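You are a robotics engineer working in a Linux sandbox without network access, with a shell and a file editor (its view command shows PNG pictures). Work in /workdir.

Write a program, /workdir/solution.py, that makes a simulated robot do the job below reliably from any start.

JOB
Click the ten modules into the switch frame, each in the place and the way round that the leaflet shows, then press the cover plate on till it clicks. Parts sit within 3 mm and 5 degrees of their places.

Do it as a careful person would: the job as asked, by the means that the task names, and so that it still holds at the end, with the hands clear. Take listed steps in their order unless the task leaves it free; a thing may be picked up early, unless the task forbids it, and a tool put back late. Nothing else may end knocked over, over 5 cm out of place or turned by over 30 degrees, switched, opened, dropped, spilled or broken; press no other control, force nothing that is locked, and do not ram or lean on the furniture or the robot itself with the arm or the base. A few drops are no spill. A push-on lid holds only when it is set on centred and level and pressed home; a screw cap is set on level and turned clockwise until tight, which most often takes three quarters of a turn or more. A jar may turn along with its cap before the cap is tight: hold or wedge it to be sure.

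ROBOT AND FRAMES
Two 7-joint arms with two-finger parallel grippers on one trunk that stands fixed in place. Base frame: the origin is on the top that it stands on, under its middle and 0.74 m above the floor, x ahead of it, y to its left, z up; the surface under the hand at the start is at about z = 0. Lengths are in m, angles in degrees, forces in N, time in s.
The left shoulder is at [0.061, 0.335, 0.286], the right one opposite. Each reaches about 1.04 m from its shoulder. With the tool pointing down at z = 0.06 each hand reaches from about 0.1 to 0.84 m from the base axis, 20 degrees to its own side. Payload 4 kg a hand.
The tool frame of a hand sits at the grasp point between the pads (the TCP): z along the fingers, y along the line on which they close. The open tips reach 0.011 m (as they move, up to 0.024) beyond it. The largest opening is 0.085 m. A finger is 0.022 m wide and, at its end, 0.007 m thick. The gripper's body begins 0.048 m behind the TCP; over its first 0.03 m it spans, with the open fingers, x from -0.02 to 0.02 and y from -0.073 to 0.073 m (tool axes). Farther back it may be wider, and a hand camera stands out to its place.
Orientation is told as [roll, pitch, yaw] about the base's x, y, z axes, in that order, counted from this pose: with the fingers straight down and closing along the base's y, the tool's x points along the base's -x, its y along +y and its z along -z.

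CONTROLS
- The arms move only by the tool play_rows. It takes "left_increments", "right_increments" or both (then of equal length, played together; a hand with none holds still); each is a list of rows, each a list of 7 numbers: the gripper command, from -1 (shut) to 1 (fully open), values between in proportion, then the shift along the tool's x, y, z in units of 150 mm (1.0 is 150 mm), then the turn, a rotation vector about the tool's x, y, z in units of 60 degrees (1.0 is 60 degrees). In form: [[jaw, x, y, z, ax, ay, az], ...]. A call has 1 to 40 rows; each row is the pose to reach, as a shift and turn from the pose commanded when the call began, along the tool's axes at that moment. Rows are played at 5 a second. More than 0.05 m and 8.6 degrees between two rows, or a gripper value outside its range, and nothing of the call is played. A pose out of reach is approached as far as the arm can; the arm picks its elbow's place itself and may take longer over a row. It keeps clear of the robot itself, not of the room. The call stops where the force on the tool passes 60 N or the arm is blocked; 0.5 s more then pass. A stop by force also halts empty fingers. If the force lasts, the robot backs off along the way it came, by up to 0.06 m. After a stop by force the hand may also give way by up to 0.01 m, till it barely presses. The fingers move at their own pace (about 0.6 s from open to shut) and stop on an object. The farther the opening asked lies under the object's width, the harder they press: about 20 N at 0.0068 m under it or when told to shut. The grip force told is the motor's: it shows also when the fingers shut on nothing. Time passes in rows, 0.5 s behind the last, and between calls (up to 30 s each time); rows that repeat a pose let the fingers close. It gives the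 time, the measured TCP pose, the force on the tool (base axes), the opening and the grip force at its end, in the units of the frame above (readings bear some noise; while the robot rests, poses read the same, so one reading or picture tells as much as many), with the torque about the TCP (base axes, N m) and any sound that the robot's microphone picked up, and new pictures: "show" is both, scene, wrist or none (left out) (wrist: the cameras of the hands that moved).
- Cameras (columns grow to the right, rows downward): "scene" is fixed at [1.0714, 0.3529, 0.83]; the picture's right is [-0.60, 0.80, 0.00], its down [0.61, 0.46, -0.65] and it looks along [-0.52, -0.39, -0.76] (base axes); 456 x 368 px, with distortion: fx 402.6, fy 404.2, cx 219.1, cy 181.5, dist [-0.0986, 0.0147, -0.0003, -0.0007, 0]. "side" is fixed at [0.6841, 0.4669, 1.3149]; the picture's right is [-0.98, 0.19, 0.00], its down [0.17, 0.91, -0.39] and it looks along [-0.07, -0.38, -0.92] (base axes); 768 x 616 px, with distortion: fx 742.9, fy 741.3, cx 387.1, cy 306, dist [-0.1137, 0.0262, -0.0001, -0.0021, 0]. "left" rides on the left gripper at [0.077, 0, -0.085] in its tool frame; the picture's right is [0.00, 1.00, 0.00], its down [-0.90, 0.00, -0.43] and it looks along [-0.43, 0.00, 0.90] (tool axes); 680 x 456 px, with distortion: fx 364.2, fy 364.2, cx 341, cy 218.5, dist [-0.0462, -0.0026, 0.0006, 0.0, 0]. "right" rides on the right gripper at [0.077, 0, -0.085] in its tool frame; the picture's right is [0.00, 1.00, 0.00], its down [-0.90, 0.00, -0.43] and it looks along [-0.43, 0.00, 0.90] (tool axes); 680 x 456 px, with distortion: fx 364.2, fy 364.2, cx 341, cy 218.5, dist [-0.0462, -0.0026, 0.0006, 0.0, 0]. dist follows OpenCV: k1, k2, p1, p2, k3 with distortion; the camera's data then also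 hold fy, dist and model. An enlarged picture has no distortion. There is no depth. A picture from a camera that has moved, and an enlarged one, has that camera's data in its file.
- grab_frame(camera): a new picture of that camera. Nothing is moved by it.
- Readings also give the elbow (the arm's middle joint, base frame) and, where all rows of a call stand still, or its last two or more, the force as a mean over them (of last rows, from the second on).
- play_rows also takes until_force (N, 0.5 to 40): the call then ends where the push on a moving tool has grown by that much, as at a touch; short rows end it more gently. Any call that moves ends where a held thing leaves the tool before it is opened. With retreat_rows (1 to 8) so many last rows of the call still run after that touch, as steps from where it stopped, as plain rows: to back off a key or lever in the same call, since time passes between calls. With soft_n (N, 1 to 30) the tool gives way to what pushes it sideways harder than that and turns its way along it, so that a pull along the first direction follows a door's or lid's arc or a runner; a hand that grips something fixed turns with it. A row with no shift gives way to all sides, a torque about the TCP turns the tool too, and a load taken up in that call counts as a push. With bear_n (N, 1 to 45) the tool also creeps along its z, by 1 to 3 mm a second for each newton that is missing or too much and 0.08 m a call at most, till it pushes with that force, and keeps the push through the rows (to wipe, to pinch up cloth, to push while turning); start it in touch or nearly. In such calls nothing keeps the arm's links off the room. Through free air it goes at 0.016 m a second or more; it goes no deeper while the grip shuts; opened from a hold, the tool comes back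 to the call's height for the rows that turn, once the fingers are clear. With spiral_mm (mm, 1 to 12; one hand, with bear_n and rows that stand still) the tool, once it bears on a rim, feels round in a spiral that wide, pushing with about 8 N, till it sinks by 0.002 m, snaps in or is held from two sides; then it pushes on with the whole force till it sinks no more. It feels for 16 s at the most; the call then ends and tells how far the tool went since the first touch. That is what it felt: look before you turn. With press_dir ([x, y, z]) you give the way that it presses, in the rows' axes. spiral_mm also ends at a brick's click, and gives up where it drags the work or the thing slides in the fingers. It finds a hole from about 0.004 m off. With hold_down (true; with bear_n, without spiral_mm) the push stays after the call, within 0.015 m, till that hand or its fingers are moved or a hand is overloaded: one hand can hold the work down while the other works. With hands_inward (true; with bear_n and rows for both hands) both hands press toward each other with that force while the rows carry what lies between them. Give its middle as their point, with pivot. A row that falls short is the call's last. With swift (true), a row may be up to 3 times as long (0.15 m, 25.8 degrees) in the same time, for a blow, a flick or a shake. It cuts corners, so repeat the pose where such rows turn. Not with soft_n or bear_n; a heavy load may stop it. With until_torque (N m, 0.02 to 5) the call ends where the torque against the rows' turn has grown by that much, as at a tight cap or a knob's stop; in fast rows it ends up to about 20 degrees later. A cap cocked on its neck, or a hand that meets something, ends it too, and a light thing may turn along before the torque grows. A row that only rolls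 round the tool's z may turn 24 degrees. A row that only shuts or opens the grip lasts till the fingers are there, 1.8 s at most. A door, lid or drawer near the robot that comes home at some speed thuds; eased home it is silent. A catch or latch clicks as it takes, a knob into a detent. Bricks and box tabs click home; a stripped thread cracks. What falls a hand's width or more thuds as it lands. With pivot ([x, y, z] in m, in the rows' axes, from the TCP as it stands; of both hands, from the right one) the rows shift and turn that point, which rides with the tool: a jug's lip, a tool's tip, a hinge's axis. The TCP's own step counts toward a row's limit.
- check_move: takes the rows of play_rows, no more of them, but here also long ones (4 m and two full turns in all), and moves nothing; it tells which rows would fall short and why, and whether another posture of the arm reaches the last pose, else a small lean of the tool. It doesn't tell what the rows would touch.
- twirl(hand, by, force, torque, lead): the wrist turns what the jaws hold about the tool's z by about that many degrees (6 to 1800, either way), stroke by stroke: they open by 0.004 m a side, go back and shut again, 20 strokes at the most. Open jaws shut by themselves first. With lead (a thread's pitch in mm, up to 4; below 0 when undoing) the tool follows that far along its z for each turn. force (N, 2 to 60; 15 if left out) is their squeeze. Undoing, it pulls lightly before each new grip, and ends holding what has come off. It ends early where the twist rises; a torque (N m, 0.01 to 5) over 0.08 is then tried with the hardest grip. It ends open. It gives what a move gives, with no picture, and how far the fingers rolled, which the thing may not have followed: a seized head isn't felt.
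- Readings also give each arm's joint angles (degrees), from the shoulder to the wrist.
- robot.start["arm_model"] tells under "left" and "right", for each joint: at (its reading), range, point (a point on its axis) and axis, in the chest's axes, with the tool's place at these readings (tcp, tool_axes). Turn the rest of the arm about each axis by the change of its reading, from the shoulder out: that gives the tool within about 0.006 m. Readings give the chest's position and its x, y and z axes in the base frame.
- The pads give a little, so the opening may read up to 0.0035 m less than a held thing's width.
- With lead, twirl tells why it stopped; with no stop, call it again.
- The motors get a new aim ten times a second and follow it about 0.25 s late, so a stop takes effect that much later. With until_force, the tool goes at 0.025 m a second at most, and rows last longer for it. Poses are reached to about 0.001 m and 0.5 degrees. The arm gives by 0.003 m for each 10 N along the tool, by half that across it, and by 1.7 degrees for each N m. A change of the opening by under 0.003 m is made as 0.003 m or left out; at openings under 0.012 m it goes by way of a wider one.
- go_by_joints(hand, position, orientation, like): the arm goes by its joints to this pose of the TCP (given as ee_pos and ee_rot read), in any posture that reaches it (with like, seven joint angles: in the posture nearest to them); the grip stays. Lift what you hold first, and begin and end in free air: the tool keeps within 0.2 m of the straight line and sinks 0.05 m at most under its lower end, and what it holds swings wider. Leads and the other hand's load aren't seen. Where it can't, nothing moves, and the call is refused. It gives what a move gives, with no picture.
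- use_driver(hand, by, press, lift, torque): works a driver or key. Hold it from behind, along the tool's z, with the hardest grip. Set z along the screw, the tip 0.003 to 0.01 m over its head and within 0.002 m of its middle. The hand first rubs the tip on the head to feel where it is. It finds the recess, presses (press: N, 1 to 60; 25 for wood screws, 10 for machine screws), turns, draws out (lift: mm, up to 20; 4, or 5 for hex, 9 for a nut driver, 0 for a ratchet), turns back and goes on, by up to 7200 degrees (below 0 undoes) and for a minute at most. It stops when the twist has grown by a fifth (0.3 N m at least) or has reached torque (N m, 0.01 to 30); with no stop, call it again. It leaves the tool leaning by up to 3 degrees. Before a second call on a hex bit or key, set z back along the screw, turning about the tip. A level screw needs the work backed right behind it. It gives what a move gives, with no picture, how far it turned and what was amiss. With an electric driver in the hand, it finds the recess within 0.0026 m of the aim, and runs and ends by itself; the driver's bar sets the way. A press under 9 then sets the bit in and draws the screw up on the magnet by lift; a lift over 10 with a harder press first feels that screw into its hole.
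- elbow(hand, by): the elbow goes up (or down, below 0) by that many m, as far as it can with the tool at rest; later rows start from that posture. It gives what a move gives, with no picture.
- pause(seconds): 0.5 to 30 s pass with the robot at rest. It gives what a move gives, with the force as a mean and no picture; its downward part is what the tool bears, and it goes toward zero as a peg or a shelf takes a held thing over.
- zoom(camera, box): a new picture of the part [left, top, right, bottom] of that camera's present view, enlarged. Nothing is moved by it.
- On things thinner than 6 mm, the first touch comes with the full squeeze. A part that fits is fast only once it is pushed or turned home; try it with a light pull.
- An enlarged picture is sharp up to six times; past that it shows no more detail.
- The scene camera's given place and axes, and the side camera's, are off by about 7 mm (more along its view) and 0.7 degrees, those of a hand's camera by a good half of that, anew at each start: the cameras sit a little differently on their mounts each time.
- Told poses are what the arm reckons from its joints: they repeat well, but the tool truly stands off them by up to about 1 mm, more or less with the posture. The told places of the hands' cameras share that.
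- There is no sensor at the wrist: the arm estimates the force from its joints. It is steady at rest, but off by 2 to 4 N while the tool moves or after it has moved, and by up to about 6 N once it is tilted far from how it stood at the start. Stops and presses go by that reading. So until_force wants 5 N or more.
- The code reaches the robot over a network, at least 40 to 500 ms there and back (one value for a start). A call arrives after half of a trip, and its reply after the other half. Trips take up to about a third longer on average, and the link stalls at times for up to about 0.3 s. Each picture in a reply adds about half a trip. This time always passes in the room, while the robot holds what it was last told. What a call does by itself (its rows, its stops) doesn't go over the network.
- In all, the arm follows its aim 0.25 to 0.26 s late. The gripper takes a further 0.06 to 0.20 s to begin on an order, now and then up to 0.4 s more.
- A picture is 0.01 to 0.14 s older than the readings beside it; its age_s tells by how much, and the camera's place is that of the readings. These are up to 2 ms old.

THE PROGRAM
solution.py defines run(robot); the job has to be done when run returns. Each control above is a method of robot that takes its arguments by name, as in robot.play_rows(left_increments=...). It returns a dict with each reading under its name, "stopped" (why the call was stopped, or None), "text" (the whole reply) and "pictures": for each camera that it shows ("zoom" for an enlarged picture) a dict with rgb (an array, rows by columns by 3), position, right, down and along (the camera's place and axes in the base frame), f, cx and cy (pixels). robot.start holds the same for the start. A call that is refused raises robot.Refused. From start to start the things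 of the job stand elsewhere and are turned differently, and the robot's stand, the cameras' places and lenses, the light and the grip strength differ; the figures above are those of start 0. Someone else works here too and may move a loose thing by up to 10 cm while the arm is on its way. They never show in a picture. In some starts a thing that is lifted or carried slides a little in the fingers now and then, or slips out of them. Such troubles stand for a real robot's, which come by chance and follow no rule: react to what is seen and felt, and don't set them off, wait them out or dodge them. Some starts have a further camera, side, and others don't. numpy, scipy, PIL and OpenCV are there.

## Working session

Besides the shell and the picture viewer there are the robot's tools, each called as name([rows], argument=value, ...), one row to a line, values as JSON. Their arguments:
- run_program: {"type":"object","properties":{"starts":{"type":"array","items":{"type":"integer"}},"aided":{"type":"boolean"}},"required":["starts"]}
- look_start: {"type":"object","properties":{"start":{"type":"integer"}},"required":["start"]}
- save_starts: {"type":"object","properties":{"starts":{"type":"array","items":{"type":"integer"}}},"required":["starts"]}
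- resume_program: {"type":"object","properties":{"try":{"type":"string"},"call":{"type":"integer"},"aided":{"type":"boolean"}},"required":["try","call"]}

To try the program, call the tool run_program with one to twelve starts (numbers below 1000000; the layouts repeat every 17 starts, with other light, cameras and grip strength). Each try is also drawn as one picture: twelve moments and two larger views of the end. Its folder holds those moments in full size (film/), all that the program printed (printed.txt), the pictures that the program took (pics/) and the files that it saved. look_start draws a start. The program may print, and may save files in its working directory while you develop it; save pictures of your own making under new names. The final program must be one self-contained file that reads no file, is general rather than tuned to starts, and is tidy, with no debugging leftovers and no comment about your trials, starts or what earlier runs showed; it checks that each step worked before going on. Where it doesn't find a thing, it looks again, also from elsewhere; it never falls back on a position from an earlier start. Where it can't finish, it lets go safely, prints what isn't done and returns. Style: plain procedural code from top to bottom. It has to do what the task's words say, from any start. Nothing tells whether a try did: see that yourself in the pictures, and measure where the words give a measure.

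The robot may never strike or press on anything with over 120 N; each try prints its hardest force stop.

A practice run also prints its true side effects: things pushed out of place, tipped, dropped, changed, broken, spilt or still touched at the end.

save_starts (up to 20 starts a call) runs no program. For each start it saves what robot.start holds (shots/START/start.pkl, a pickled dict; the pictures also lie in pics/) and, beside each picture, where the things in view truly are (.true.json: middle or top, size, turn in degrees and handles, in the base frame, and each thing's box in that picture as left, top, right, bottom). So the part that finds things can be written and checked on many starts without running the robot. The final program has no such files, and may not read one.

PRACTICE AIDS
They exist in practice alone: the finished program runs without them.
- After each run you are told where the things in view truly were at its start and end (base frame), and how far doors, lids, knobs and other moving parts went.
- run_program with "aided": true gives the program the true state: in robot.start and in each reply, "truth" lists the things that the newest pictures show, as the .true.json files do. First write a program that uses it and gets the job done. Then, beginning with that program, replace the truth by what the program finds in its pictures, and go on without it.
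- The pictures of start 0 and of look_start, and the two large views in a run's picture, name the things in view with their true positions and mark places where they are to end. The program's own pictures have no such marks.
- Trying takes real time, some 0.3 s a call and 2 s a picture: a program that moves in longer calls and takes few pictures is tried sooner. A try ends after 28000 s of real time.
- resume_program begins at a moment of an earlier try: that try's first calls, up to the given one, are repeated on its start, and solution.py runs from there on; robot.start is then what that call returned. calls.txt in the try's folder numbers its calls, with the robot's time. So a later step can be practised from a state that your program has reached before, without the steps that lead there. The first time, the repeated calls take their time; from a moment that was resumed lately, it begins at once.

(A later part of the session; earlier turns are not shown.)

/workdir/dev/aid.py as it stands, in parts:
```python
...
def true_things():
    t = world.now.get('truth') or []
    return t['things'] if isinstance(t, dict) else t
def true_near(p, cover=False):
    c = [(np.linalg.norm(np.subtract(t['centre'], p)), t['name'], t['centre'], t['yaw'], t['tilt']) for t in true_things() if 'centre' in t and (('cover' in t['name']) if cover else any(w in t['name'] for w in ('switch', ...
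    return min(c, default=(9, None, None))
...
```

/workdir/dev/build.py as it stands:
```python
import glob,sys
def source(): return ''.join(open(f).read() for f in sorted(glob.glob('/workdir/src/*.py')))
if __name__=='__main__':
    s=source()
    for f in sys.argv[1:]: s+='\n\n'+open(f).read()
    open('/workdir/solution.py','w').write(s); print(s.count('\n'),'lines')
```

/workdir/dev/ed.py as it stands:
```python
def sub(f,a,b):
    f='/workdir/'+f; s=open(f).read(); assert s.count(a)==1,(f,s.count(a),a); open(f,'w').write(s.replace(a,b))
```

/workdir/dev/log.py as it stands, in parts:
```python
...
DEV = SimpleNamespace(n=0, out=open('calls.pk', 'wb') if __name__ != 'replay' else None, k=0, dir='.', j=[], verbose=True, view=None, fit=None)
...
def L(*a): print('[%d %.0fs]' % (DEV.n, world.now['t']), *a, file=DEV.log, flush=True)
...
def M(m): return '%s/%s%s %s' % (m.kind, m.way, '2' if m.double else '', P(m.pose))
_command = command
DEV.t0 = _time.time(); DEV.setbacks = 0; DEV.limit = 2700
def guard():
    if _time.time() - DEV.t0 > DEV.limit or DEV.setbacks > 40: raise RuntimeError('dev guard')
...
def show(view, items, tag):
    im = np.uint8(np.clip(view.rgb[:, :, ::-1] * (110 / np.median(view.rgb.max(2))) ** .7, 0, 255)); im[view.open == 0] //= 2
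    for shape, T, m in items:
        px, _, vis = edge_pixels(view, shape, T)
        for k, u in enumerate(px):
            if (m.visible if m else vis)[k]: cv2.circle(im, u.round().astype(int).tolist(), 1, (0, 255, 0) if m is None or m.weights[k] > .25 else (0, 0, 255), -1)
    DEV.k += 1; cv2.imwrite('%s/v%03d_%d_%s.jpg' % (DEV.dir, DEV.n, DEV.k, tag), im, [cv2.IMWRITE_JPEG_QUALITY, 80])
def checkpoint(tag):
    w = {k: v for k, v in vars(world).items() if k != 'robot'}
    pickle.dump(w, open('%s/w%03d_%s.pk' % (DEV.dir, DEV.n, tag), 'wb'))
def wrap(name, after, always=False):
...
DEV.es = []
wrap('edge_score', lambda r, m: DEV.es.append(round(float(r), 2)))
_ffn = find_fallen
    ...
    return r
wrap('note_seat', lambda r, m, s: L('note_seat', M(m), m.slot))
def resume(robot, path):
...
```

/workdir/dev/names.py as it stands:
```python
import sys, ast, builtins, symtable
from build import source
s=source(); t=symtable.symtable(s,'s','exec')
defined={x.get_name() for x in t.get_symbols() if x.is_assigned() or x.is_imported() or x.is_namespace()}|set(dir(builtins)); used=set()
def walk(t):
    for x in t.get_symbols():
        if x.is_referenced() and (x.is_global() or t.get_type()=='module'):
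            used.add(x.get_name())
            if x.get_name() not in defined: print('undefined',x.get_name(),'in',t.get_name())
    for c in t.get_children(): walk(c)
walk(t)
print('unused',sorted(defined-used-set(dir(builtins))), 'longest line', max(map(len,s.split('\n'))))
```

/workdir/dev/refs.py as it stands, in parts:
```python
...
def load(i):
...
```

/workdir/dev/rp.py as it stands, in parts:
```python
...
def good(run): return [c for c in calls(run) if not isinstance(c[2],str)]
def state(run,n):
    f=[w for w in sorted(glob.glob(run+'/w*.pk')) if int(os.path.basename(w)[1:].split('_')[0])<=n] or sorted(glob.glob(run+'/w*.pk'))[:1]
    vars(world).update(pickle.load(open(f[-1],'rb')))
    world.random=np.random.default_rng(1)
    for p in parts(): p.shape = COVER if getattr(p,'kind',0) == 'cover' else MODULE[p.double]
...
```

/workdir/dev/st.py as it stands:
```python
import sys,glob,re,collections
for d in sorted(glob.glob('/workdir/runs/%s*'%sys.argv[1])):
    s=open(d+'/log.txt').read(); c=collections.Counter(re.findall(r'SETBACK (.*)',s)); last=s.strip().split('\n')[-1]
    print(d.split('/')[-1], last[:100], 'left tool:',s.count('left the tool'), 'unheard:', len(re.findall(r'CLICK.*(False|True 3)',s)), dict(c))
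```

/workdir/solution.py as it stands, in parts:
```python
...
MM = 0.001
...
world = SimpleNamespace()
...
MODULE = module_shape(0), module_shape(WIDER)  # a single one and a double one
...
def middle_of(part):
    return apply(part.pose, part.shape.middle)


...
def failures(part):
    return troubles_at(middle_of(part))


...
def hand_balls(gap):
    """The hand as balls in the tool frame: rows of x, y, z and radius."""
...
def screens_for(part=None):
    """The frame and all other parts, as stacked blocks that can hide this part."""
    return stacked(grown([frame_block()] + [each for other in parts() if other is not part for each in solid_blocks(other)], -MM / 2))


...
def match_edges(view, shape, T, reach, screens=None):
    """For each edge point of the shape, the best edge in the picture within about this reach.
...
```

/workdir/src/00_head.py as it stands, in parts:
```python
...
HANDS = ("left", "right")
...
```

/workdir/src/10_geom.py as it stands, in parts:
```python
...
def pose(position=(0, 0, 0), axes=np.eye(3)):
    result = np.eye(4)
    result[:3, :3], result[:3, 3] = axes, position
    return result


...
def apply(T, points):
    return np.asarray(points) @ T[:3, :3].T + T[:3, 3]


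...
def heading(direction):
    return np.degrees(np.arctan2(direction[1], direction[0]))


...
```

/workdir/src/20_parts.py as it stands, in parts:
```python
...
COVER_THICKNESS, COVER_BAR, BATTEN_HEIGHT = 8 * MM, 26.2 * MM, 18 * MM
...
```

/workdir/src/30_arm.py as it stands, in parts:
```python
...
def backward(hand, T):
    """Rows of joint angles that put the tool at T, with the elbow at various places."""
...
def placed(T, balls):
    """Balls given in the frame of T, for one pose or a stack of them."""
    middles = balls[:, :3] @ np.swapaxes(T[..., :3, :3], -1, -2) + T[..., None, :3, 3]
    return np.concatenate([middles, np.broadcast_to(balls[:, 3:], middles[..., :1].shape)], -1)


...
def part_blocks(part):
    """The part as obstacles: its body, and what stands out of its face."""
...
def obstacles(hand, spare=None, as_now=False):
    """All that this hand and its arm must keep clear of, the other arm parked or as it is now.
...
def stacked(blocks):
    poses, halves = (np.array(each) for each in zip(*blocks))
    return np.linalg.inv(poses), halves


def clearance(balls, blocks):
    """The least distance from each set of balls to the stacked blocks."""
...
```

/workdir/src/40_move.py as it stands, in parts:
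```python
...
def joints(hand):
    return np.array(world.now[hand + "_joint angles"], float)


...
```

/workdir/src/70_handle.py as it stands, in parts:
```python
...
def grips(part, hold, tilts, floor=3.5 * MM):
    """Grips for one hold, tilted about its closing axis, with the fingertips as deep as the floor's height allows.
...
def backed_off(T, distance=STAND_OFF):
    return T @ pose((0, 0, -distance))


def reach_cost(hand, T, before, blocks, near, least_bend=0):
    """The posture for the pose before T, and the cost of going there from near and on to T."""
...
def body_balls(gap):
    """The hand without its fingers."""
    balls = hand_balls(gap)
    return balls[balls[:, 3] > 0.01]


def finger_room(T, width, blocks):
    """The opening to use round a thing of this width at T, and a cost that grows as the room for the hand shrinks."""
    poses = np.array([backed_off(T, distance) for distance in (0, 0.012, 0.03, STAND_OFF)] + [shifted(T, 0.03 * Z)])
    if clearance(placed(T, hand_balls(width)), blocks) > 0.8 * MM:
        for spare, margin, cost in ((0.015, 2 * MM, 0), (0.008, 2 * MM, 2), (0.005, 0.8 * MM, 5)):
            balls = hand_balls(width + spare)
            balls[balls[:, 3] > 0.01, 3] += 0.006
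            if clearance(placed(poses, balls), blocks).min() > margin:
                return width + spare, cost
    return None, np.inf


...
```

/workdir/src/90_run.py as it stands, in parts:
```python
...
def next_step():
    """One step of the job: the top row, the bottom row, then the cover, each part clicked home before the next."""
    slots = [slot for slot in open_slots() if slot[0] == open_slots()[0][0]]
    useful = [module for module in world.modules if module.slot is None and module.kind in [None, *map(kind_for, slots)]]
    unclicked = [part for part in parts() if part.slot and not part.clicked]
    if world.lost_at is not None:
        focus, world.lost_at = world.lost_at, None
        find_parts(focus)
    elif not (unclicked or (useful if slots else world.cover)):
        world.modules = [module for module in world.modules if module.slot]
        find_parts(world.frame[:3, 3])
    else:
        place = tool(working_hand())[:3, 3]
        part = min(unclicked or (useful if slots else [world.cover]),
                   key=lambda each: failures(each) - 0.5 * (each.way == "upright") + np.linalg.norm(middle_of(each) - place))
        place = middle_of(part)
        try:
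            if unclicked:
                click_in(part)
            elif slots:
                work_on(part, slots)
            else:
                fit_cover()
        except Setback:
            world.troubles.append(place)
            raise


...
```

```bash
cd /workdir && cat > /tmp/e2.py <<'EOF'
import sys,re; sys.path.insert(0,'/workdir/dev')
from ed import sub
sub('src/70_handle.py',"hand_balls(width)), blocks) > 0.8 * MM","hand_balls(width)), blocks) > 0.3 * MM")
sub('src/90_run.py',"key=lambda each: failures(each) - 0.5 * (each.way == \"upright\") + np.linalg.norm(middle_of(each) - place))",
 "key=lambda each: failures(each) - 0.5 * (each.way == \"upright\") - 0.3 * each.double\n                   + np.linalg.norm(middle_of(each) - place))")
s=open('/workdir/dev/log.py').read()
a=s.index("wrap('edge_score'"); b=s.index("wrap('note_seat'")
s=s[:a]+'''wrap('edge_score', lambda r, *a: DEV.es.append(round(float(r), 2)))
_sn = stray_near
def stray_near(views, shape, point):
    guard(); DEV.es = []; t = _time.process_time(); checkpoint('tile') if getattr(DEV, 'tiled', 0) != DEV.n else 0; DEV.tiled = DEV.n
    r = _sn(views, shape, point)
    L('stray', (point * 1e3).round().tolist(), MODULE.index(shape) if 0 else int(shape is MODULE[1]), r and M(r), max(DEV.es, default=0), '%.1fs' % (_time.process_time() - t))
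    if r:
        for v in views: show(v, [(r.shape, r.pose, match_edges(v, r.shape, r.pose, .0005, screens_for()))], 'stray')
    return r
wrap('find_cover', lambda r, v: world.cover and L('cover', M(world.cover)))
'''+s[b:]
open('/workdir/dev/log.py','w').write(s)
s=open('/workdir/dev/aid.py').read()
s=s[:s.index('_ffa =')]+'''_sna = stray_near
def stray_near(views, shape, point):
    r = _sna(views, shape, point)
    if r:
        d = true_near(middle_of(r)); L('TRUTH', 'ok' if d[0] < .009 else 'FALSE', round(d[0] * 1e3, 1), d[1:])
    else:
        for t in true_things():
            if 'centre' in t and any(w in t['name'] for w in ('switch', 'module', 'regulator')) and 'frame' not in t['name'] and np.abs(np.subtract(t['centre'], point))[:2].max() < .026 and all(np.linalg.norm(middle_of(m) - t['centre']) > .015 for m in world.modules):
                L('TRUTH overlooked', t['name'], t['centre'], t['yaw'], t['tilt'])
    return r
_fst = find_strays
def find_strays(focus):
    _fst(focus)
    if len(world.modules) < 10: L('MISSED', focus.round(3))
'''
open('/workdir/dev/aid.py','w').write(s)
EOF
python3 /tmp/e2.py && python3 dev/names.py && sed -i 's/DEV.limit = 2700/DEV.limit = 4500/' dev/log.py && python3 dev/build.py dev/log.py && python3 -c "
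import ast;ast.parse(open('/workdir/solution.py').read())"
```

```text
unused ['run'] longest line 136
2063 lines
```

run_program(starts=[11,12,13,14,15,18])

```text
start 11: the program ran to its end; ended at 2830 s after 1160 calls; force stops 0; side effects: none; picture: runs/017_start11/film.png
truly, at the start (base frame, m): light switch middle [0.341, -0.141, 0.011], turned 146.0 degrees; light switch middle [0.342, 0.168, 0.011], turned 57.0 degrees; fan regulator middle [0.176, 0.12, 0.022], turned -139.0 degrees; light switch middle [0.333, -0.216, 0.011], turned -156.0 degrees; light switch middle [0.572, 0.211, 0.011], turned 85.0 degrees; power switch middle [0.309, -0.077, 0.011], turned 82.0 degrees; indicator module middle [0.421, -0.068, 0.011], turned -63.0 degrees; socket module middle [0.767, 0.144, 0.016], turned 19.0 degrees; blank module middle [0.429, -0.216, 0.01], turned 156.0 degrees; charger module middle [0.609, -0.106, 0.01], turned -12.0 degrees; cover plate middle [0.869, -0.094, 0.022], turned -159.0 degrees; leaflet middle [0.72, -0.34, 0.133], turned -180.0 degrees
truly, at the end (base frame, m): light switch middle [0.654, -0.014, 0.044], turned -180.0 degrees; light switch middle [0.564, -0.014, 0.044], turned -180.0 degrees; fan regulator middle [0.62, -0.014, 0.048], turned -180.0 degrees; light switch middle [0.586, -0.014, 0.044], turned -180.0 degrees; light switch middle [0.676, -0.014, 0.044], turned -180.0 degrees; power switch middle [0.676, 0.058, 0.044], turned -180.0 degrees; indicator module middle [0.654, 0.058, 0.043], turned -180.0 degrees; socket module middle [0.62, 0.058, 0.042], turned -180.0 degrees; blank module middle [0.586, 0.058, 0.042], turned -180.0 degrees; charger module middle [0.564, 0.058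, 0.042], turned -180.0 degrees; cover plate middle [0.62, 0.022, 0.052], turned -180.0 degrees; insulating tape roll middle [0.16, -0.378, 0.009], turned -180.0 degrees

start 12: the program ran to its end; ended at 1021 s after 568 calls; force stops 0; side effects: none; picture: runs/017_start12/film.png
truly, at the start (base frame, m): light switch middle [0.251, -0.103, 0.011], turned 22.0 degrees; light switch middle [0.408, -0.12, 0.011], turned 179.0 degrees; fan regulator middle [0.173, -0.025, 0.022], turned -62.0 degrees; light switch middle [0.454, 0.197, 0.011], turned -77.0 degrees; light switch middle [0.399, -0.016, 0.011], turned 101.0 degrees; power switch middle [0.645, -0.143, 0.011], turned -63.0 degrees; indicator module middle [0.315, -0.24, 0.011], turned -33.0 degrees; socket module middle [0.746, -0.126, 0.016], turned 14.0 degrees; blank module middle [0.333, 0.121, 0.01], turned 3.0 degrees; charger module middle [0.325, -0.079, 0.01], turned 162.0 degrees; cover plate middle [0.945, -0.023, 0.022], turned 166.0 degrees; leaflet middle [0.652, -0.332, 0.133], turned -180.0 degrees; insulating tape roll middle [0.16, -0.378, 0.009], turned -180.0 degrees
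truly, at the end (base frame, m): light switch middle [0.564, -0.014, 0.044], turned 180.0 degrees; light switch middle [0.654, -0.014, 0.044], turned 180.0 degrees; fan regulator middle [0.62, -0.014, 0.048], turned 180.0 degrees; light switch middle [0.586, -0.014, 0.044], turned 180.0 degrees; light switch middle [0.676, -0.014, 0.044], turned 180.0 degrees; power switch middle [0.676, 0.058, 0.044], turned 180.0 degrees; indicator module middle [0.654, 0.058, 0.043], turned -180.0 degrees; socket module middle [0.62, 0.058, 0.042], turned 180.0 degrees; blank module middle [0.586, 0.058, 0.042], turned -180.0 degrees; charger module middle [0.564, 0.058, 0.042], turned 180.0 degrees; cover plate middle [0.945, -0.023, 0.022], turned 166.0 degrees; batten rest middle [0.945, -0.023, 0.009], turned 163.0 degrees; insulating tape roll middle [0.16, -0.378, 0.009], turned -180.0 degrees; leaflet middle [0.652, -0.332, 0.133], turned -180.0 degrees
CRASH RuntimeError('dev guard')

start 13: the program ran to its end; ended at 1072 s after 622 calls; force stops 0; side effects: none; picture: runs/017_start13/film.png
truly, at the start (base frame, m): light switch middle [0.538, -0.191, 0.011], turned 35.0 degrees; light switch middle [0.132, -0.08, 0.011], turned 174.0 degrees; fan regulator middle [0.261, 0.066, 0.022], turned -164.0 degrees; light switch middle [0.103, -0.154, 0.011], turned -171.0 degrees; light switch middle [0.384, -0.184, 0.011], turned 42.0 degrees; power switch middle [0.408, -0.106, 0.011], turned -105.0 degrees; indicator module middle [0.276, -0.047, 0.011], turned 85.0 degrees; socket module middle [0.568, 0.182, 0.016], turned -51.0 degrees; blank module middle [0.203, -0.161, 0.01], turned -129.0 degrees; charger module middle [0.269,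 0.181, 0.01], turned 167.0 degrees; cover plate middle [0.642, -0.063, 0.022], turned -178.0 degrees; leaflet middle [0.419, -0.353, 0.133], turned 179.0 degrees; batten rest middle [0.642, -0.063, 0.009], turned 179.0 degrees
truly, at the end (base frame, m): light switch middle [0.364, -0.014, 0.044], turned 180.0 degrees; light switch middle [0.454, -0.014, 0.044], turned -180.0 degrees; fan regulator middle [0.42, -0.014, 0.048], turned -180.0 degrees; light switch middle [0.386, -0.014, 0.044], turned -180.0 degrees; light switch middle [0.476, -0.014, 0.044], turned -180.0 degrees; power switch middle [0.476, 0.058, 0.044], turned -180.0 degrees; indicator module middle [0.454, 0.058, 0.043], turned -180.0 degrees; socket module middle [0.42, 0.058, 0.042], turned -180.0 degrees; blank module middle [0.386, 0.058, 0.042], turned 180.0 degrees; charger module middle [0.364, 0.058, 0.042], turned -180.0 degrees; cover plate middle [0.42, 0.022, 0.052], turned -180.0 degrees; leaflet middle [0.419, -0.353, 0.133], turned 179.0 degrees

start 14: the program ran to its end; ended at 1133 s after 619 calls; force stops 0; side effects: none; picture: runs/017_start14/film.png
truly, at the start (base frame, m): light switch middle [0.357, -0.14, 0.011], turned -8.0 degrees; light switch middle [0.245, -0.045, 0.011], turned -92.0 degrees; fan regulator middle [0.338, -0.226, 0.022], turned 72.0 degrees; light switch middle [0.631, -0.191, 0.011], turned 118.0 degrees; light switch middle [0.376, 0.019, 0.011], turned -136.0 degrees; power switch middle [0.665, -0.086, 0.011], turned 176.0 degrees; indicator module middle [0.477, -0.03, 0.011], turned -14.0 degrees; socket module middle [0.932, 0.082, 0.016], turned 155.0 degrees; blank module middle [0.532, -0.121, 0.01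], turned 45.0 degrees; charger module middle [0.442, 0.249, 0.01], turned -26.0 degrees; cover plate middle [0.908, -0.128, 0.022], turned 176.0 degrees; leaflet middle [0.62, -0.346, 0.133], turned -180.0 degrees; insulating tape roll middle [0.16, -0.378, 0.009], turned -180.0 degrees
truly, at the end (base frame, m): light switch middle [0.586, -0.014, 0.044], turned -180.0 degrees; light switch middle [0.564, -0.014, 0.044], turned 180.0 degrees; fan regulator middle [0.62, -0.014, 0.048], turned -180.0 degrees; light switch middle [0.654, -0.014, 0.044], turned -180.0 degrees; light switch middle [0.676, -0.014, 0.044], turned -180.0 degrees; power switch middle [0.676, 0.058, 0.044], turned -180.0 degrees; indicator module middle [0.654, 0.058, 0.043], turned -180.0 degrees; socket module middle [0.932, 0.082, 0.016], turned 155.0 degrees; blank module middle [0.586, 0.058, 0.042], turned -180.0 degrees; charger module middle [0.564, 0.058, 0.042], turned -180.0 degrees; cover plate middle [0.908, -0.128, 0.022], turned 176.0 degrees; insulating tape roll middle [0.16, -0.378, 0.009], turned -180.0 degrees; batten rest middle [0.908, -0.128, 0.009], turned 173.0 degrees; leaflet middle [0.62, -0.346, 0.133], turned -180.0 degrees
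CRASH RuntimeError('dev guard')

start 15: the program ran to its end; ended at 1214 s after 599 calls; force stops 0; side effects: none; picture: runs/017_start15/film.png
truly, at the start (base frame, m): light switch middle [0.476, 0.136, 0.011], turned -152.0 degrees; light switch middle [0.336, -0.011, 0.011], turned -11.0 degrees; fan regulator middle [0.706, -0.102, 0.022], turned -137.0 degrees; light switch middle [0.266, -0.075, 0.011], turned 90.0 degrees; light switch middle [0.314, 0.165, 0.011], turned 146.0 degrees; power switch middle [0.606, -0.088, 0.011], turned -67.0 degrees; indicator module middle [0.274, -0.257, 0.011], turned 77.0 degrees; socket module middle [0.837, 0.087, 0.016], turned -30.0 degrees; blank module middle [0.422, 0.005, 0.01], turned 32.0 degrees; charger module middle [0.447, -0.159, 0.01], turned -38.0 degrees; cover plate middle [0.915, -0.119, 0.022], turned -173.0 degrees; leaflet middle [0.62, -0.346, 0.133], turned -180.0 degrees
truly, at the end (base frame, m): light switch middle [0.676, -0.014, 0.044], turned -180.0 degrees; light switch middle [0.654, -0.014, 0.044], turned -180.0 degrees; fan regulator middle [0.62, -0.014, 0.048], turned -180.0 degrees; light switch middle [0.586, -0.014, 0.044], turned 180.0 degrees; light switch middle [0.564, -0.014, 0.044], turned -180.0 degrees; power switch middle [0.676, 0.058, 0.044], turned -180.0 degrees; indicator module middle [0.654, 0.058, 0.043], turned -180.0 degrees; socket module middle [0.62, 0.058, 0.042], turned -180.0 degrees; blank module middle [0.586, 0.058, 0.042], turned -180.0 degrees; charger module middle [0.564, 0.058, 0.042], turned -180.0 degrees; cover plate middle [0.62, 0.022, 0.052], turned -180.0 degrees; insulating tape roll middle [0.16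, -0.378, 0.009], turned -180.0 degrees

start 18: the program ran to its end; ended at 1066 s after 577 calls; force stops 0; side effects: none; picture: runs/017_start18/film.png
truly, at the start (base frame, m): light switch middle [0.351, -0.309, 0.011], turned 90.0 degrees; light switch middle [0.436, -0.047, 0.011], turned 14.0 degrees; fan regulator middle [0.589, -0.113, 0.022], turned 34.0 degrees; light switch middle [0.545, 0.143, 0.011], turned -135.0 degrees; light switch middle [0.134, -0.069, 0.011], turned 142.0 degrees; power switch middle [0.41, -0.149, 0.011], turned -154.0 degrees; indicator module middle [0.269, 0.141, 0.011], turned -168.0 degrees; socket module middle [0.815, 0.023, 0.016], turned 92.0 degrees; blank module middle [0.346, -0.152, 0.01], turned -170.0 degrees; charger module middle [0.495, -0.107, 0.01], turned 0.0 degrees; cover plate middle [0.907, -0.131, 0.022], turned -164.0 degrees; leaflet middle [0.679, -0.345, 0.133], turned -178.0 degrees; insulating tape roll middle [0.16, -0.378, 0.009], turned -180.0 degrees
truly, at the end (base frame, m): light switch middle [0.586, -0.014, 0.044], turned -180.0 degrees; light switch middle [0.654, -0.014, 0.044], turned -180.0 degrees; fan regulator middle [0.62, -0.014, 0.048], turned -180.0 degrees; light switch middle [0.676, -0.014, 0.044], turned -180.0 degrees; light switch middle [0.564, -0.014, 0.044], turned -180.0 degrees; power switch middle [0.676, 0.058, 0.044], turned -180.0 degrees; indicator module middle [0.654, 0.058, 0.043], turned -180.0 degrees; socket module middle [0.62, 0.058, 0.042], turned -180.0 degrees; blank module middle [0.586, 0.058, 0.042], turned -180.0 degrees; charger module middle [0.564, 0.058, 0.042], turned -180.0 degrees; cover plate middle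 [0.62, 0.022, 0.052], turned -180.0 degrees; insulating tape roll middle [0.16, -0.378, 0.009], turned -180.0 degrees
```

```bash
cd /workdir; python3 dev/st.py 017; grep -n -m6 -B6 SETBACK runs/017_start12/log.txt | cut -c1-200 | head -50; grep -n -m4 -B4 SETBACK runs/017_start14/log.txt | cut -c1-200 | head -40
```

```text
017_start11 [1160 2830s] END 0 wall 3059 cpu 1055 left tool: 1 unheard: 0 {'a part is not where it was': 1, 'the arm was stopped on its way': 1}
017_start12 [568 1021s] END 1 wall 998 cpu 111 left tool: 2 unheard: 0 {'the arm was stopped on its way': 2, 'no hand can bring the cover to the frame': 39}
017_start13 [621 1072s] END 0 wall 994 cpu 105 left tool: 0 unheard: 0 {'the module has slid in the fingers': 1, 'a part is not where it was': 1}
017_start14 [617 1133s] END 2 wall 1021 cpu 117 left tool: 1 unheard: 0 {'no camera can look there': 35, 'a part is not where it was': 3, 'the module has slid in the fingers': 1, 'the part is not between the fingers': 1, "a module's face could not be read": 1}
017_start15 [598 1214s] END 0 wall 1147 cpu 101 left tool: 0 unheard: 0 {}
017_start18 [576 1066s] END 0 wall 991 cpu 85 left tool: 0 unheard: 0 {'a part is not where it was': 1}
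410-[385 707s] again charger/upright (551.1 283.8 0.5 | -90.1 0.0) judged [(0.87, 0.8), (0.87, 0.8)]
411-[386 709s]  slide {'rest': 1} [-0.4  0.6 -0.2] z 80.7 F [-1.4, -0.8, 0.6] gap 0.06
412-[387 711s]  slide {'step': 0.005, 'until_force': 10} [-0.1  0.2  0.2] z 46.1 F [-0.4, 0.4, 1.3] gap 0.06
413-[388 713s]  slide {'gap': 0, 'rest': 0} False z 46.6 F [-0.4, 0.6, -0.5] gap 0.0445
414-[389 714s]  slide {'step': 0.012, 'rest': 0} [ 0.1 -0.7  0.6] z 107.2 F [0.9, -0.5, -1.2] gap 0.0445
415-[390 717s] go_by_joints stopped (left hand): the held thing left the tool; the commanded pose is now the measured  []
416:[390 717s] travel SETBACK the arm was stopped on its way
--
498-[462 843s]  slide {'rest': 1} [-0.3  0.2  0.4] z 54.5 F [-3.9, 0.8, 0.4] gap 0.0597
499-[463 845s]  slide {'step': 0.005, 'until_force': 10} [-0.6 -0.5  0.3] z 27.6 F [-3.1, 0.9, 0.2] gap 0.0597
500-[464 847s]  slide {'gap': 0, 'rest': 0} False z 27.6 F [-4.3, 1.2, 0.4] gap 0.0445
501-[465 848s]  slide {'step': 0.012, 'rest': 0} [-0.5  0.3 -0.1] z 87.5 F [-2.0, 0.9, -1.3] gap 0.0426
502-[465 848s]  vias 1
503-[466 849s] go_by_joints stopped (left hand): the held thing left the tool; the commanded pose is now the measured  []
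504:[466 849s] travel SETBACK the arm was stopped on its way
--
610-[565 1015s]  slide {'step': 0.005, 'until_force': 10} [ 0.3 -0.1  2.5] z 85.1 F [-0.8, 0.9, 3.9] gap 0.0
611-[566 1018s] play_rows None ['heard: snap']
612-[566 1018s]  slide {'rest': 9, 'bear_n': 25} False z 83.8 F [-11.5, 4.6, 24.9] gap 0.0
613-[567 1020s]  slide {'step': 0.012, 'rest': 1} [  0.4  -0.1 -17.6] z 127.0 F [-1.5, 0.9, 0.0] gap 0.0
614-[568 1021s]  slide {'step': 0.012, 'rest': 1} [-0.2  0.2 -0.3] z 144.3 F [-0.8, 0.3, 0.1] gap 0.0
615-[568 1021s] CLICK indicator (1, 1) True 1
616:[568 1021s] plan_cover SETBACK no hand can bring the cover to the frame
617-[568 1021s] recovered None
618:[568 1021s] plan_cover SETBACK no hand can bring the cover to the frame
619-[568 1021s] recovered None
620:[568 1021s] plan_cover SETBACK no hand can bring the cover to the frame
621-[568 1021s] recovered None
622:[568 1021s] plan_cover SETBACK no hand can bring the cover to the frame
50-[49 130s] cover cover/upright (907.8 -128.0 24.7 | 176.2 0.4)
51-[50 132s]  travel left (779.6 143.4 273.3 | 159.8 19.5) q [  27.   56.   51.   36.  -48.   80. -159.] dq 2.1
52-[51 132s] module near [0.916 0.094] None/upright2 (932.2 81.7 0.4 | 154.9 0.1) judged [(1.0, 0.79), (0.77, 0.74), (0.79, 0.6)]
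53-[51 132s] PARTS 10 True []
54:[51 132s] next_step SETBACK no camera can look there
--
58-[54 146s] again fan regulator/upright2 (338.2 -225.7 2.2 | 72.2 0.0) judged [(1.0, 0.8), (1.0, 0.8)]
59-[54 146s] plan_fit fan regulator/upright2 (338.2 -225.7 2.2 | 72.2 0.0) (0, 2) ('right tilt 16 w 44.6 gap 59.6 cost 1.1', array([ 30.,  44.,  -7.,  76.,  19.,  48., -45.]))
60-[55 148s]  slide {'gap': 0.0596, 'rest': 0} False z 131.9 F [-0.9, -0.8, 0.5] gap 0.0592
61-[56 149s]  travel right (345.1 -204.2 107.4 | -107.8 16.0) q [  41.   27.   10.  117.    8.   48. -145.] dq 1.0
62:[57 149s] look_again SETBACK a part is not where it was
--
358-[335 655s]  slide {} [0.3 0.8 0.4] z 110.5 F [-1.6, -0.7, 1.1] gap 0.0444
359-[336 656s]  slide {} [-0.2 -0.7 -0. ] z 110.1 F [-1.0, -0.1, 1.0] gap 0.0444
360-[337 658s]  slide {} [-0.2 -0.7  0.2] z 110.3 F [-1.0, -0.1, 1.1] gap 0.0444
361-[338 658s] held: slip [0.6 0.4 3.7] [  0.1 -29.5  -0.2] True like 0.95 sup 0.96 gap 0.0444 166
362:[338 658s] next_step SETBACK the module has slid in the fingers
--
372-[348 677s] recovered None
373-[348 677s] plan_fit light switch/upright (627.8 172.6 0.0 | -120.0 0.0) (0, 3) ('left tilt 0 w 44.6 gap 59.6 cost 0.7', array([ 31.,  52.,  -6.,  58.,   5.,  71., 143.]))
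374-[349 678s]  slide {'gap': 0.0596, 'rest': 0} False z 96.2 F [-1.9, -1.0, -1.4] gap 0.0596
375-[350 680s]  travel left (627.8 172.6 105.3 | -120.0 0.0) q [ 19.  48.   7.  71.  -6.  61. 108.] dq 1.3
376:[351 680s] look_again SETBACK a part is not where it was
```

```bash
cd /workdir && cat > /tmp/c.py <<'EOF'
import sys; sys.path.insert(0,'/workdir/dev')
from rp import *
C=good('runs/017_start12'); state('runs/017_start12',568); world.now=C[-1][2]
print({h:(a.shoulder.round(3),a.lengths.round(3)) for h,a in world.arms.items()}, world.arms['left'].limits)
cover=world.cover; print(cover.pose[:3,3], heading(cover.pose[:,0]), world.clutter and [(T[:3,3].round(3),h.round(3)) for T,h in world.clutter])
for x in (0,27,50):
    hold=(Y, np.array([x, 0, -4]) * MM, np.array([11, 13.1, 4]) * MM)
    underside = apply(cover.pose, hold[1])[2] - COVER_THICKNESS / 2
    for g in grips(cover, hold, range(-60, 61, 5), max(underside + 0.7 * MM, 2 * MM)):
        T=cover.pose@g.pose
        if T[0,2]<.3: continue
        r=[]
        for h in HANDS:
            bl=obstacles(h,cover)
            r.append((len(backward(h,T)), round(reach_cost(h,T,backed_off(T),bl,joints(h))[1],1), finger_room(T,g.width,bl)[0], round(1e3*clearance(placed(T, body_balls(.04)), stacked(part_blocks(cover)[:1])))))
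        if r[0][0]+r[1][0]: print(x,g.tilt,'cam up' if T[2,0]>0 else 'cam dn',len(g.shortfalls),r)
EOF
python3 /tmp/c.py
```

```text
{'left': (array([0.06 , 0.33 , 0.286]), array([0.421, 0.314, 0.31 ])), 'right': (array([ 0.06 , -0.33 ,  0.286]), array([0.421, 0.314, 0.31 ]))} [[-175.  175.]
 [-126.  126.]
 [-175.  175.]
 [   2.  145.]
 [-175.  175.]
 [   3.  117.]
 [-175.  175.]]
[ 0.94479157 -0.02223006  0.02557914] 165.363209749417 [(array([ 0.16 , -0.374,  0.02 ]), array([0.034, 0.036, 0.02 ])), (array([0.802, 0.392, 0.02 ]), array([0.012, 0.058, 0.02 ])), (array([ 0.367, -0.244,  0.02 ]), array([0.056, 0.037, 0.02 ])), (array([0.202, 0.042, 0.02 ]), array([0.054, 0.07 , 0.02 ])), (array([0.42 , 0.398, 0.02 ]), array([0.228, 0.022, 0.02 ])), (array([ 0.654, -0.168,  0.02 ]), array([0.04 , 0.034, 0.02 ]))]
0 -60 cam dn 0 [(16, 5.4, None, 11), (26, 4.2, None, 11)]
0 -55 cam dn 0 [(16, 4.2, 0.0412, 15), (26, 4.9, 0.0412, 15)]
0 -50 cam dn 0 [(20, 3.9, 0.0412, 18), (0, inf, 0.0412, 18)]
0 -45 cam dn 0 [(14, 4.6, 0.0412, 21), (0, inf, 0.0412, 21)]
0 45 cam up 0 [(26, 2.9, 0.0412, 21), (0, inf, 0.0412, 21)]
0 50 cam up 0 [(24, 3.0, 0.0412, 18), (0, inf, 0.0412, 18)]
0 55 cam up 0 [(16, 3.9, 0.0412, 15), (26, 6.5, 0.0412, 15)]
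0 60 cam up 0 [(16, 5.3, 0.0412, 11), (26, 6.0, 0.0412, 11)]
27 -60 cam dn 0 [(20, 5.2, None, 11), (26, 3.2, None, 11)]
27 -55 cam dn 0 [(15, 4.1, None, 15), (26, 2.8, None, 15)]
27 -50 cam dn 0 [(20, 3.6, 0.0412, 18), (26, 3.8, 0.0412, 18)]
27 -45 cam dn 0 [(17, 3.3, 0.0412, 21), (0, inf, 0.0412, 21)]
27 -40 cam dn 0 [(14, 4.2, 0.0412, 24), (0, inf, 0.0412, 24)]
27 40 cam up 0 [(26, 2.0, 0.0412, 24), (0, inf, 0.0412, 24)]
27 45 cam up 0 [(23, 2.2, 0.0412, 21), (0, inf, 0.0412, 21)]
27 50 cam up 0 [(20, 3.0, 0.0412, 18), (26, 5.4, 0.0412, 18)]
27 55 cam up 0 [(15, 4.0, 0.0412, 15), (26, 4.6, 0.0412, 15)]
27 60 cam up 0 [(18, 5.2, 0.0412, 11), (26, 5.1, 0.0412, 11)]
50 -60 cam dn 0 [(20, 5.2, None, 18), (26, 2.7, None, 18)]
50 -55 cam dn 0 [(17, 4.2, None, 18), (26, 2.3, None, 18)]
50 -50 cam dn 0 [(17, 3.6, None, 20), (26, 2.6, None, 20)]
50 -45 cam dn 0 [(19, 3.1, 0.0412, 21), (26, 3.5, 0.0412, 21)]
50 -40 cam dn 0 [(17, 3.0, 0.0412, 24), (0, inf, 0.0412, 24)]
50 -35 cam dn 0 [(14, 4.8, 0.0412, 26), (0, inf, 0.0412, 26)]
50 35 cam up 0 [(26, 1.9, 0.0412, 26), (0, inf, 0.0412, 26)]
50 40 cam up 0 [(23, 1.6, 0.0412, 24), (0, inf, 0.0412, 24)]
50 45 cam up 0 [(23, 2.3, 0.0412, 21), (26, 5.1, 0.0412, 21)]
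50 50 cam up 0 [(17, 3.3, 0.0412, 20), (26, 4.3, 0.0412, 20)]
50 55 cam up 0 [(17, 4.2, 0.0412, 18), (26, 4.1, 0.0412, 18)]
50 60 cam up 0 [(18, 5.3, 0.0412, 18), (26, 4.7, 0.0412, 18)]
```

```bash
cd /workdir && ls shots | tr '\n' ' '; ls shots/3 shots/3/pics; python3 - <<'EOF'
import json,glob
f=glob.glob('/workdir/shots/3/**/*scene*.true.json',recursive=True)[0]; d=json.load(open(f)); d=d['things'] if isinstance(d,dict) else d
for t in d: print({k:v for k,v in t.items() if k!='box'})
EOF
```

```text
0 1 10 1000 1001 1002 11 12 13 14 15 16 17 18 19 2 3 30 33 34 35 4 5 50 54321 6 7 8 9 shots/3:
pics
start.pkl

shots/3/pics:
000_left.json
000_left.png
000_left.true.json
000_right.json
000_right.png
000_right.true.json
000_scene.json
000_scene.png
000_scene.true.json
000_side.json
000_side.png
000_side.true.json
{'name': 'light switch', 'centre': [0.345, -0.229, 0.011], 'size': [0.022, 0.045, 0.035], 'yaw': 88.0, 'tilt': 85, 'foot_top_z': [-0.002, 0.023]}
{'name': 'light switch', 'centre': [0.33, 0.159, 0.011], 'size': [0.022, 0.045, 0.035], 'yaw': -122.0, 'tilt': 85, 'foot_top_z': [-0.002, 0.023]}
{'name': 'fan regulator', 'centre': [0.32, -0.131, 0.022], 'size': [0.044, 0.045, 0.043], 'yaw': 82.0, 'tilt': 0, 'foot_top_z': [0.0, 0.043]}
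{'name': 'light switch', 'centre': [0.707, -0.143, 0.011], 'size': [0.022, 0.045, 0.035], 'yaw': -17.0, 'tilt': 85, 'foot_top_z': [-0.002, 0.023]}
{'name': 'light switch', 'centre': [0.638, -0.153, 0.011], 'size': [0.022, 0.045, 0.035], 'yaw': -149.0, 'tilt': 85, 'foot_top_z': [-0.002, 0.023]}
{'name': 'power switch', 'centre': [0.146, 0.044, 0.011], 'size': [0.022, 0.045, 0.035], 'yaw': -119.0, 'tilt': 85, 'foot_top_z': [-0.002, 0.023]}
{'name': 'indicator module', 'centre': [0.403, 0.164, 0.011], 'size': [0.022, 0.045, 0.034], 'yaw': -160.0, 'tilt': 85, 'foot_top_z': [-0.002, 0.023]}
{'name': 'socket module', 'centre': [0.75, 0.136, 0.016], 'size': [0.044, 0.045, 0.031], 'yaw': 46.0, 'tilt': 0, 'foot_top_z': [0.0, 0.031]}
{'name': 'blank module', 'centre': [0.42, -0.013, 0.01], 'size': [0.022, 0.045, 0.031], 'yaw': 77.0, 'tilt': 85, 'foot_top_z': [-0.002, 0.023]}
{'name': 'charger module', 'centre': [0.486, 0.214, 0.01], 'size': [0.022, 0.045, 0.031], 'yaw': -125.0, 'tilt': 85, 'foot_top_z': [-0.002, 0.023]}
{'name': 'cover plate', 'centre': [0.894, -0.085, 0.022], 'size': [0.178, 0.148, 0.008], 'yaw': -175.0, 'tilt': 0, 'foot_top_z': [0.018, 0.026]}
{'name': 'leaflet', 'centre': [0.631, -0.352, 0.133], 'size': [0.42, 0.193, 0.265], 'yaw': -179.0, 'tilt': 0, 'foot_top_z': [0.0, 0.265]}
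```

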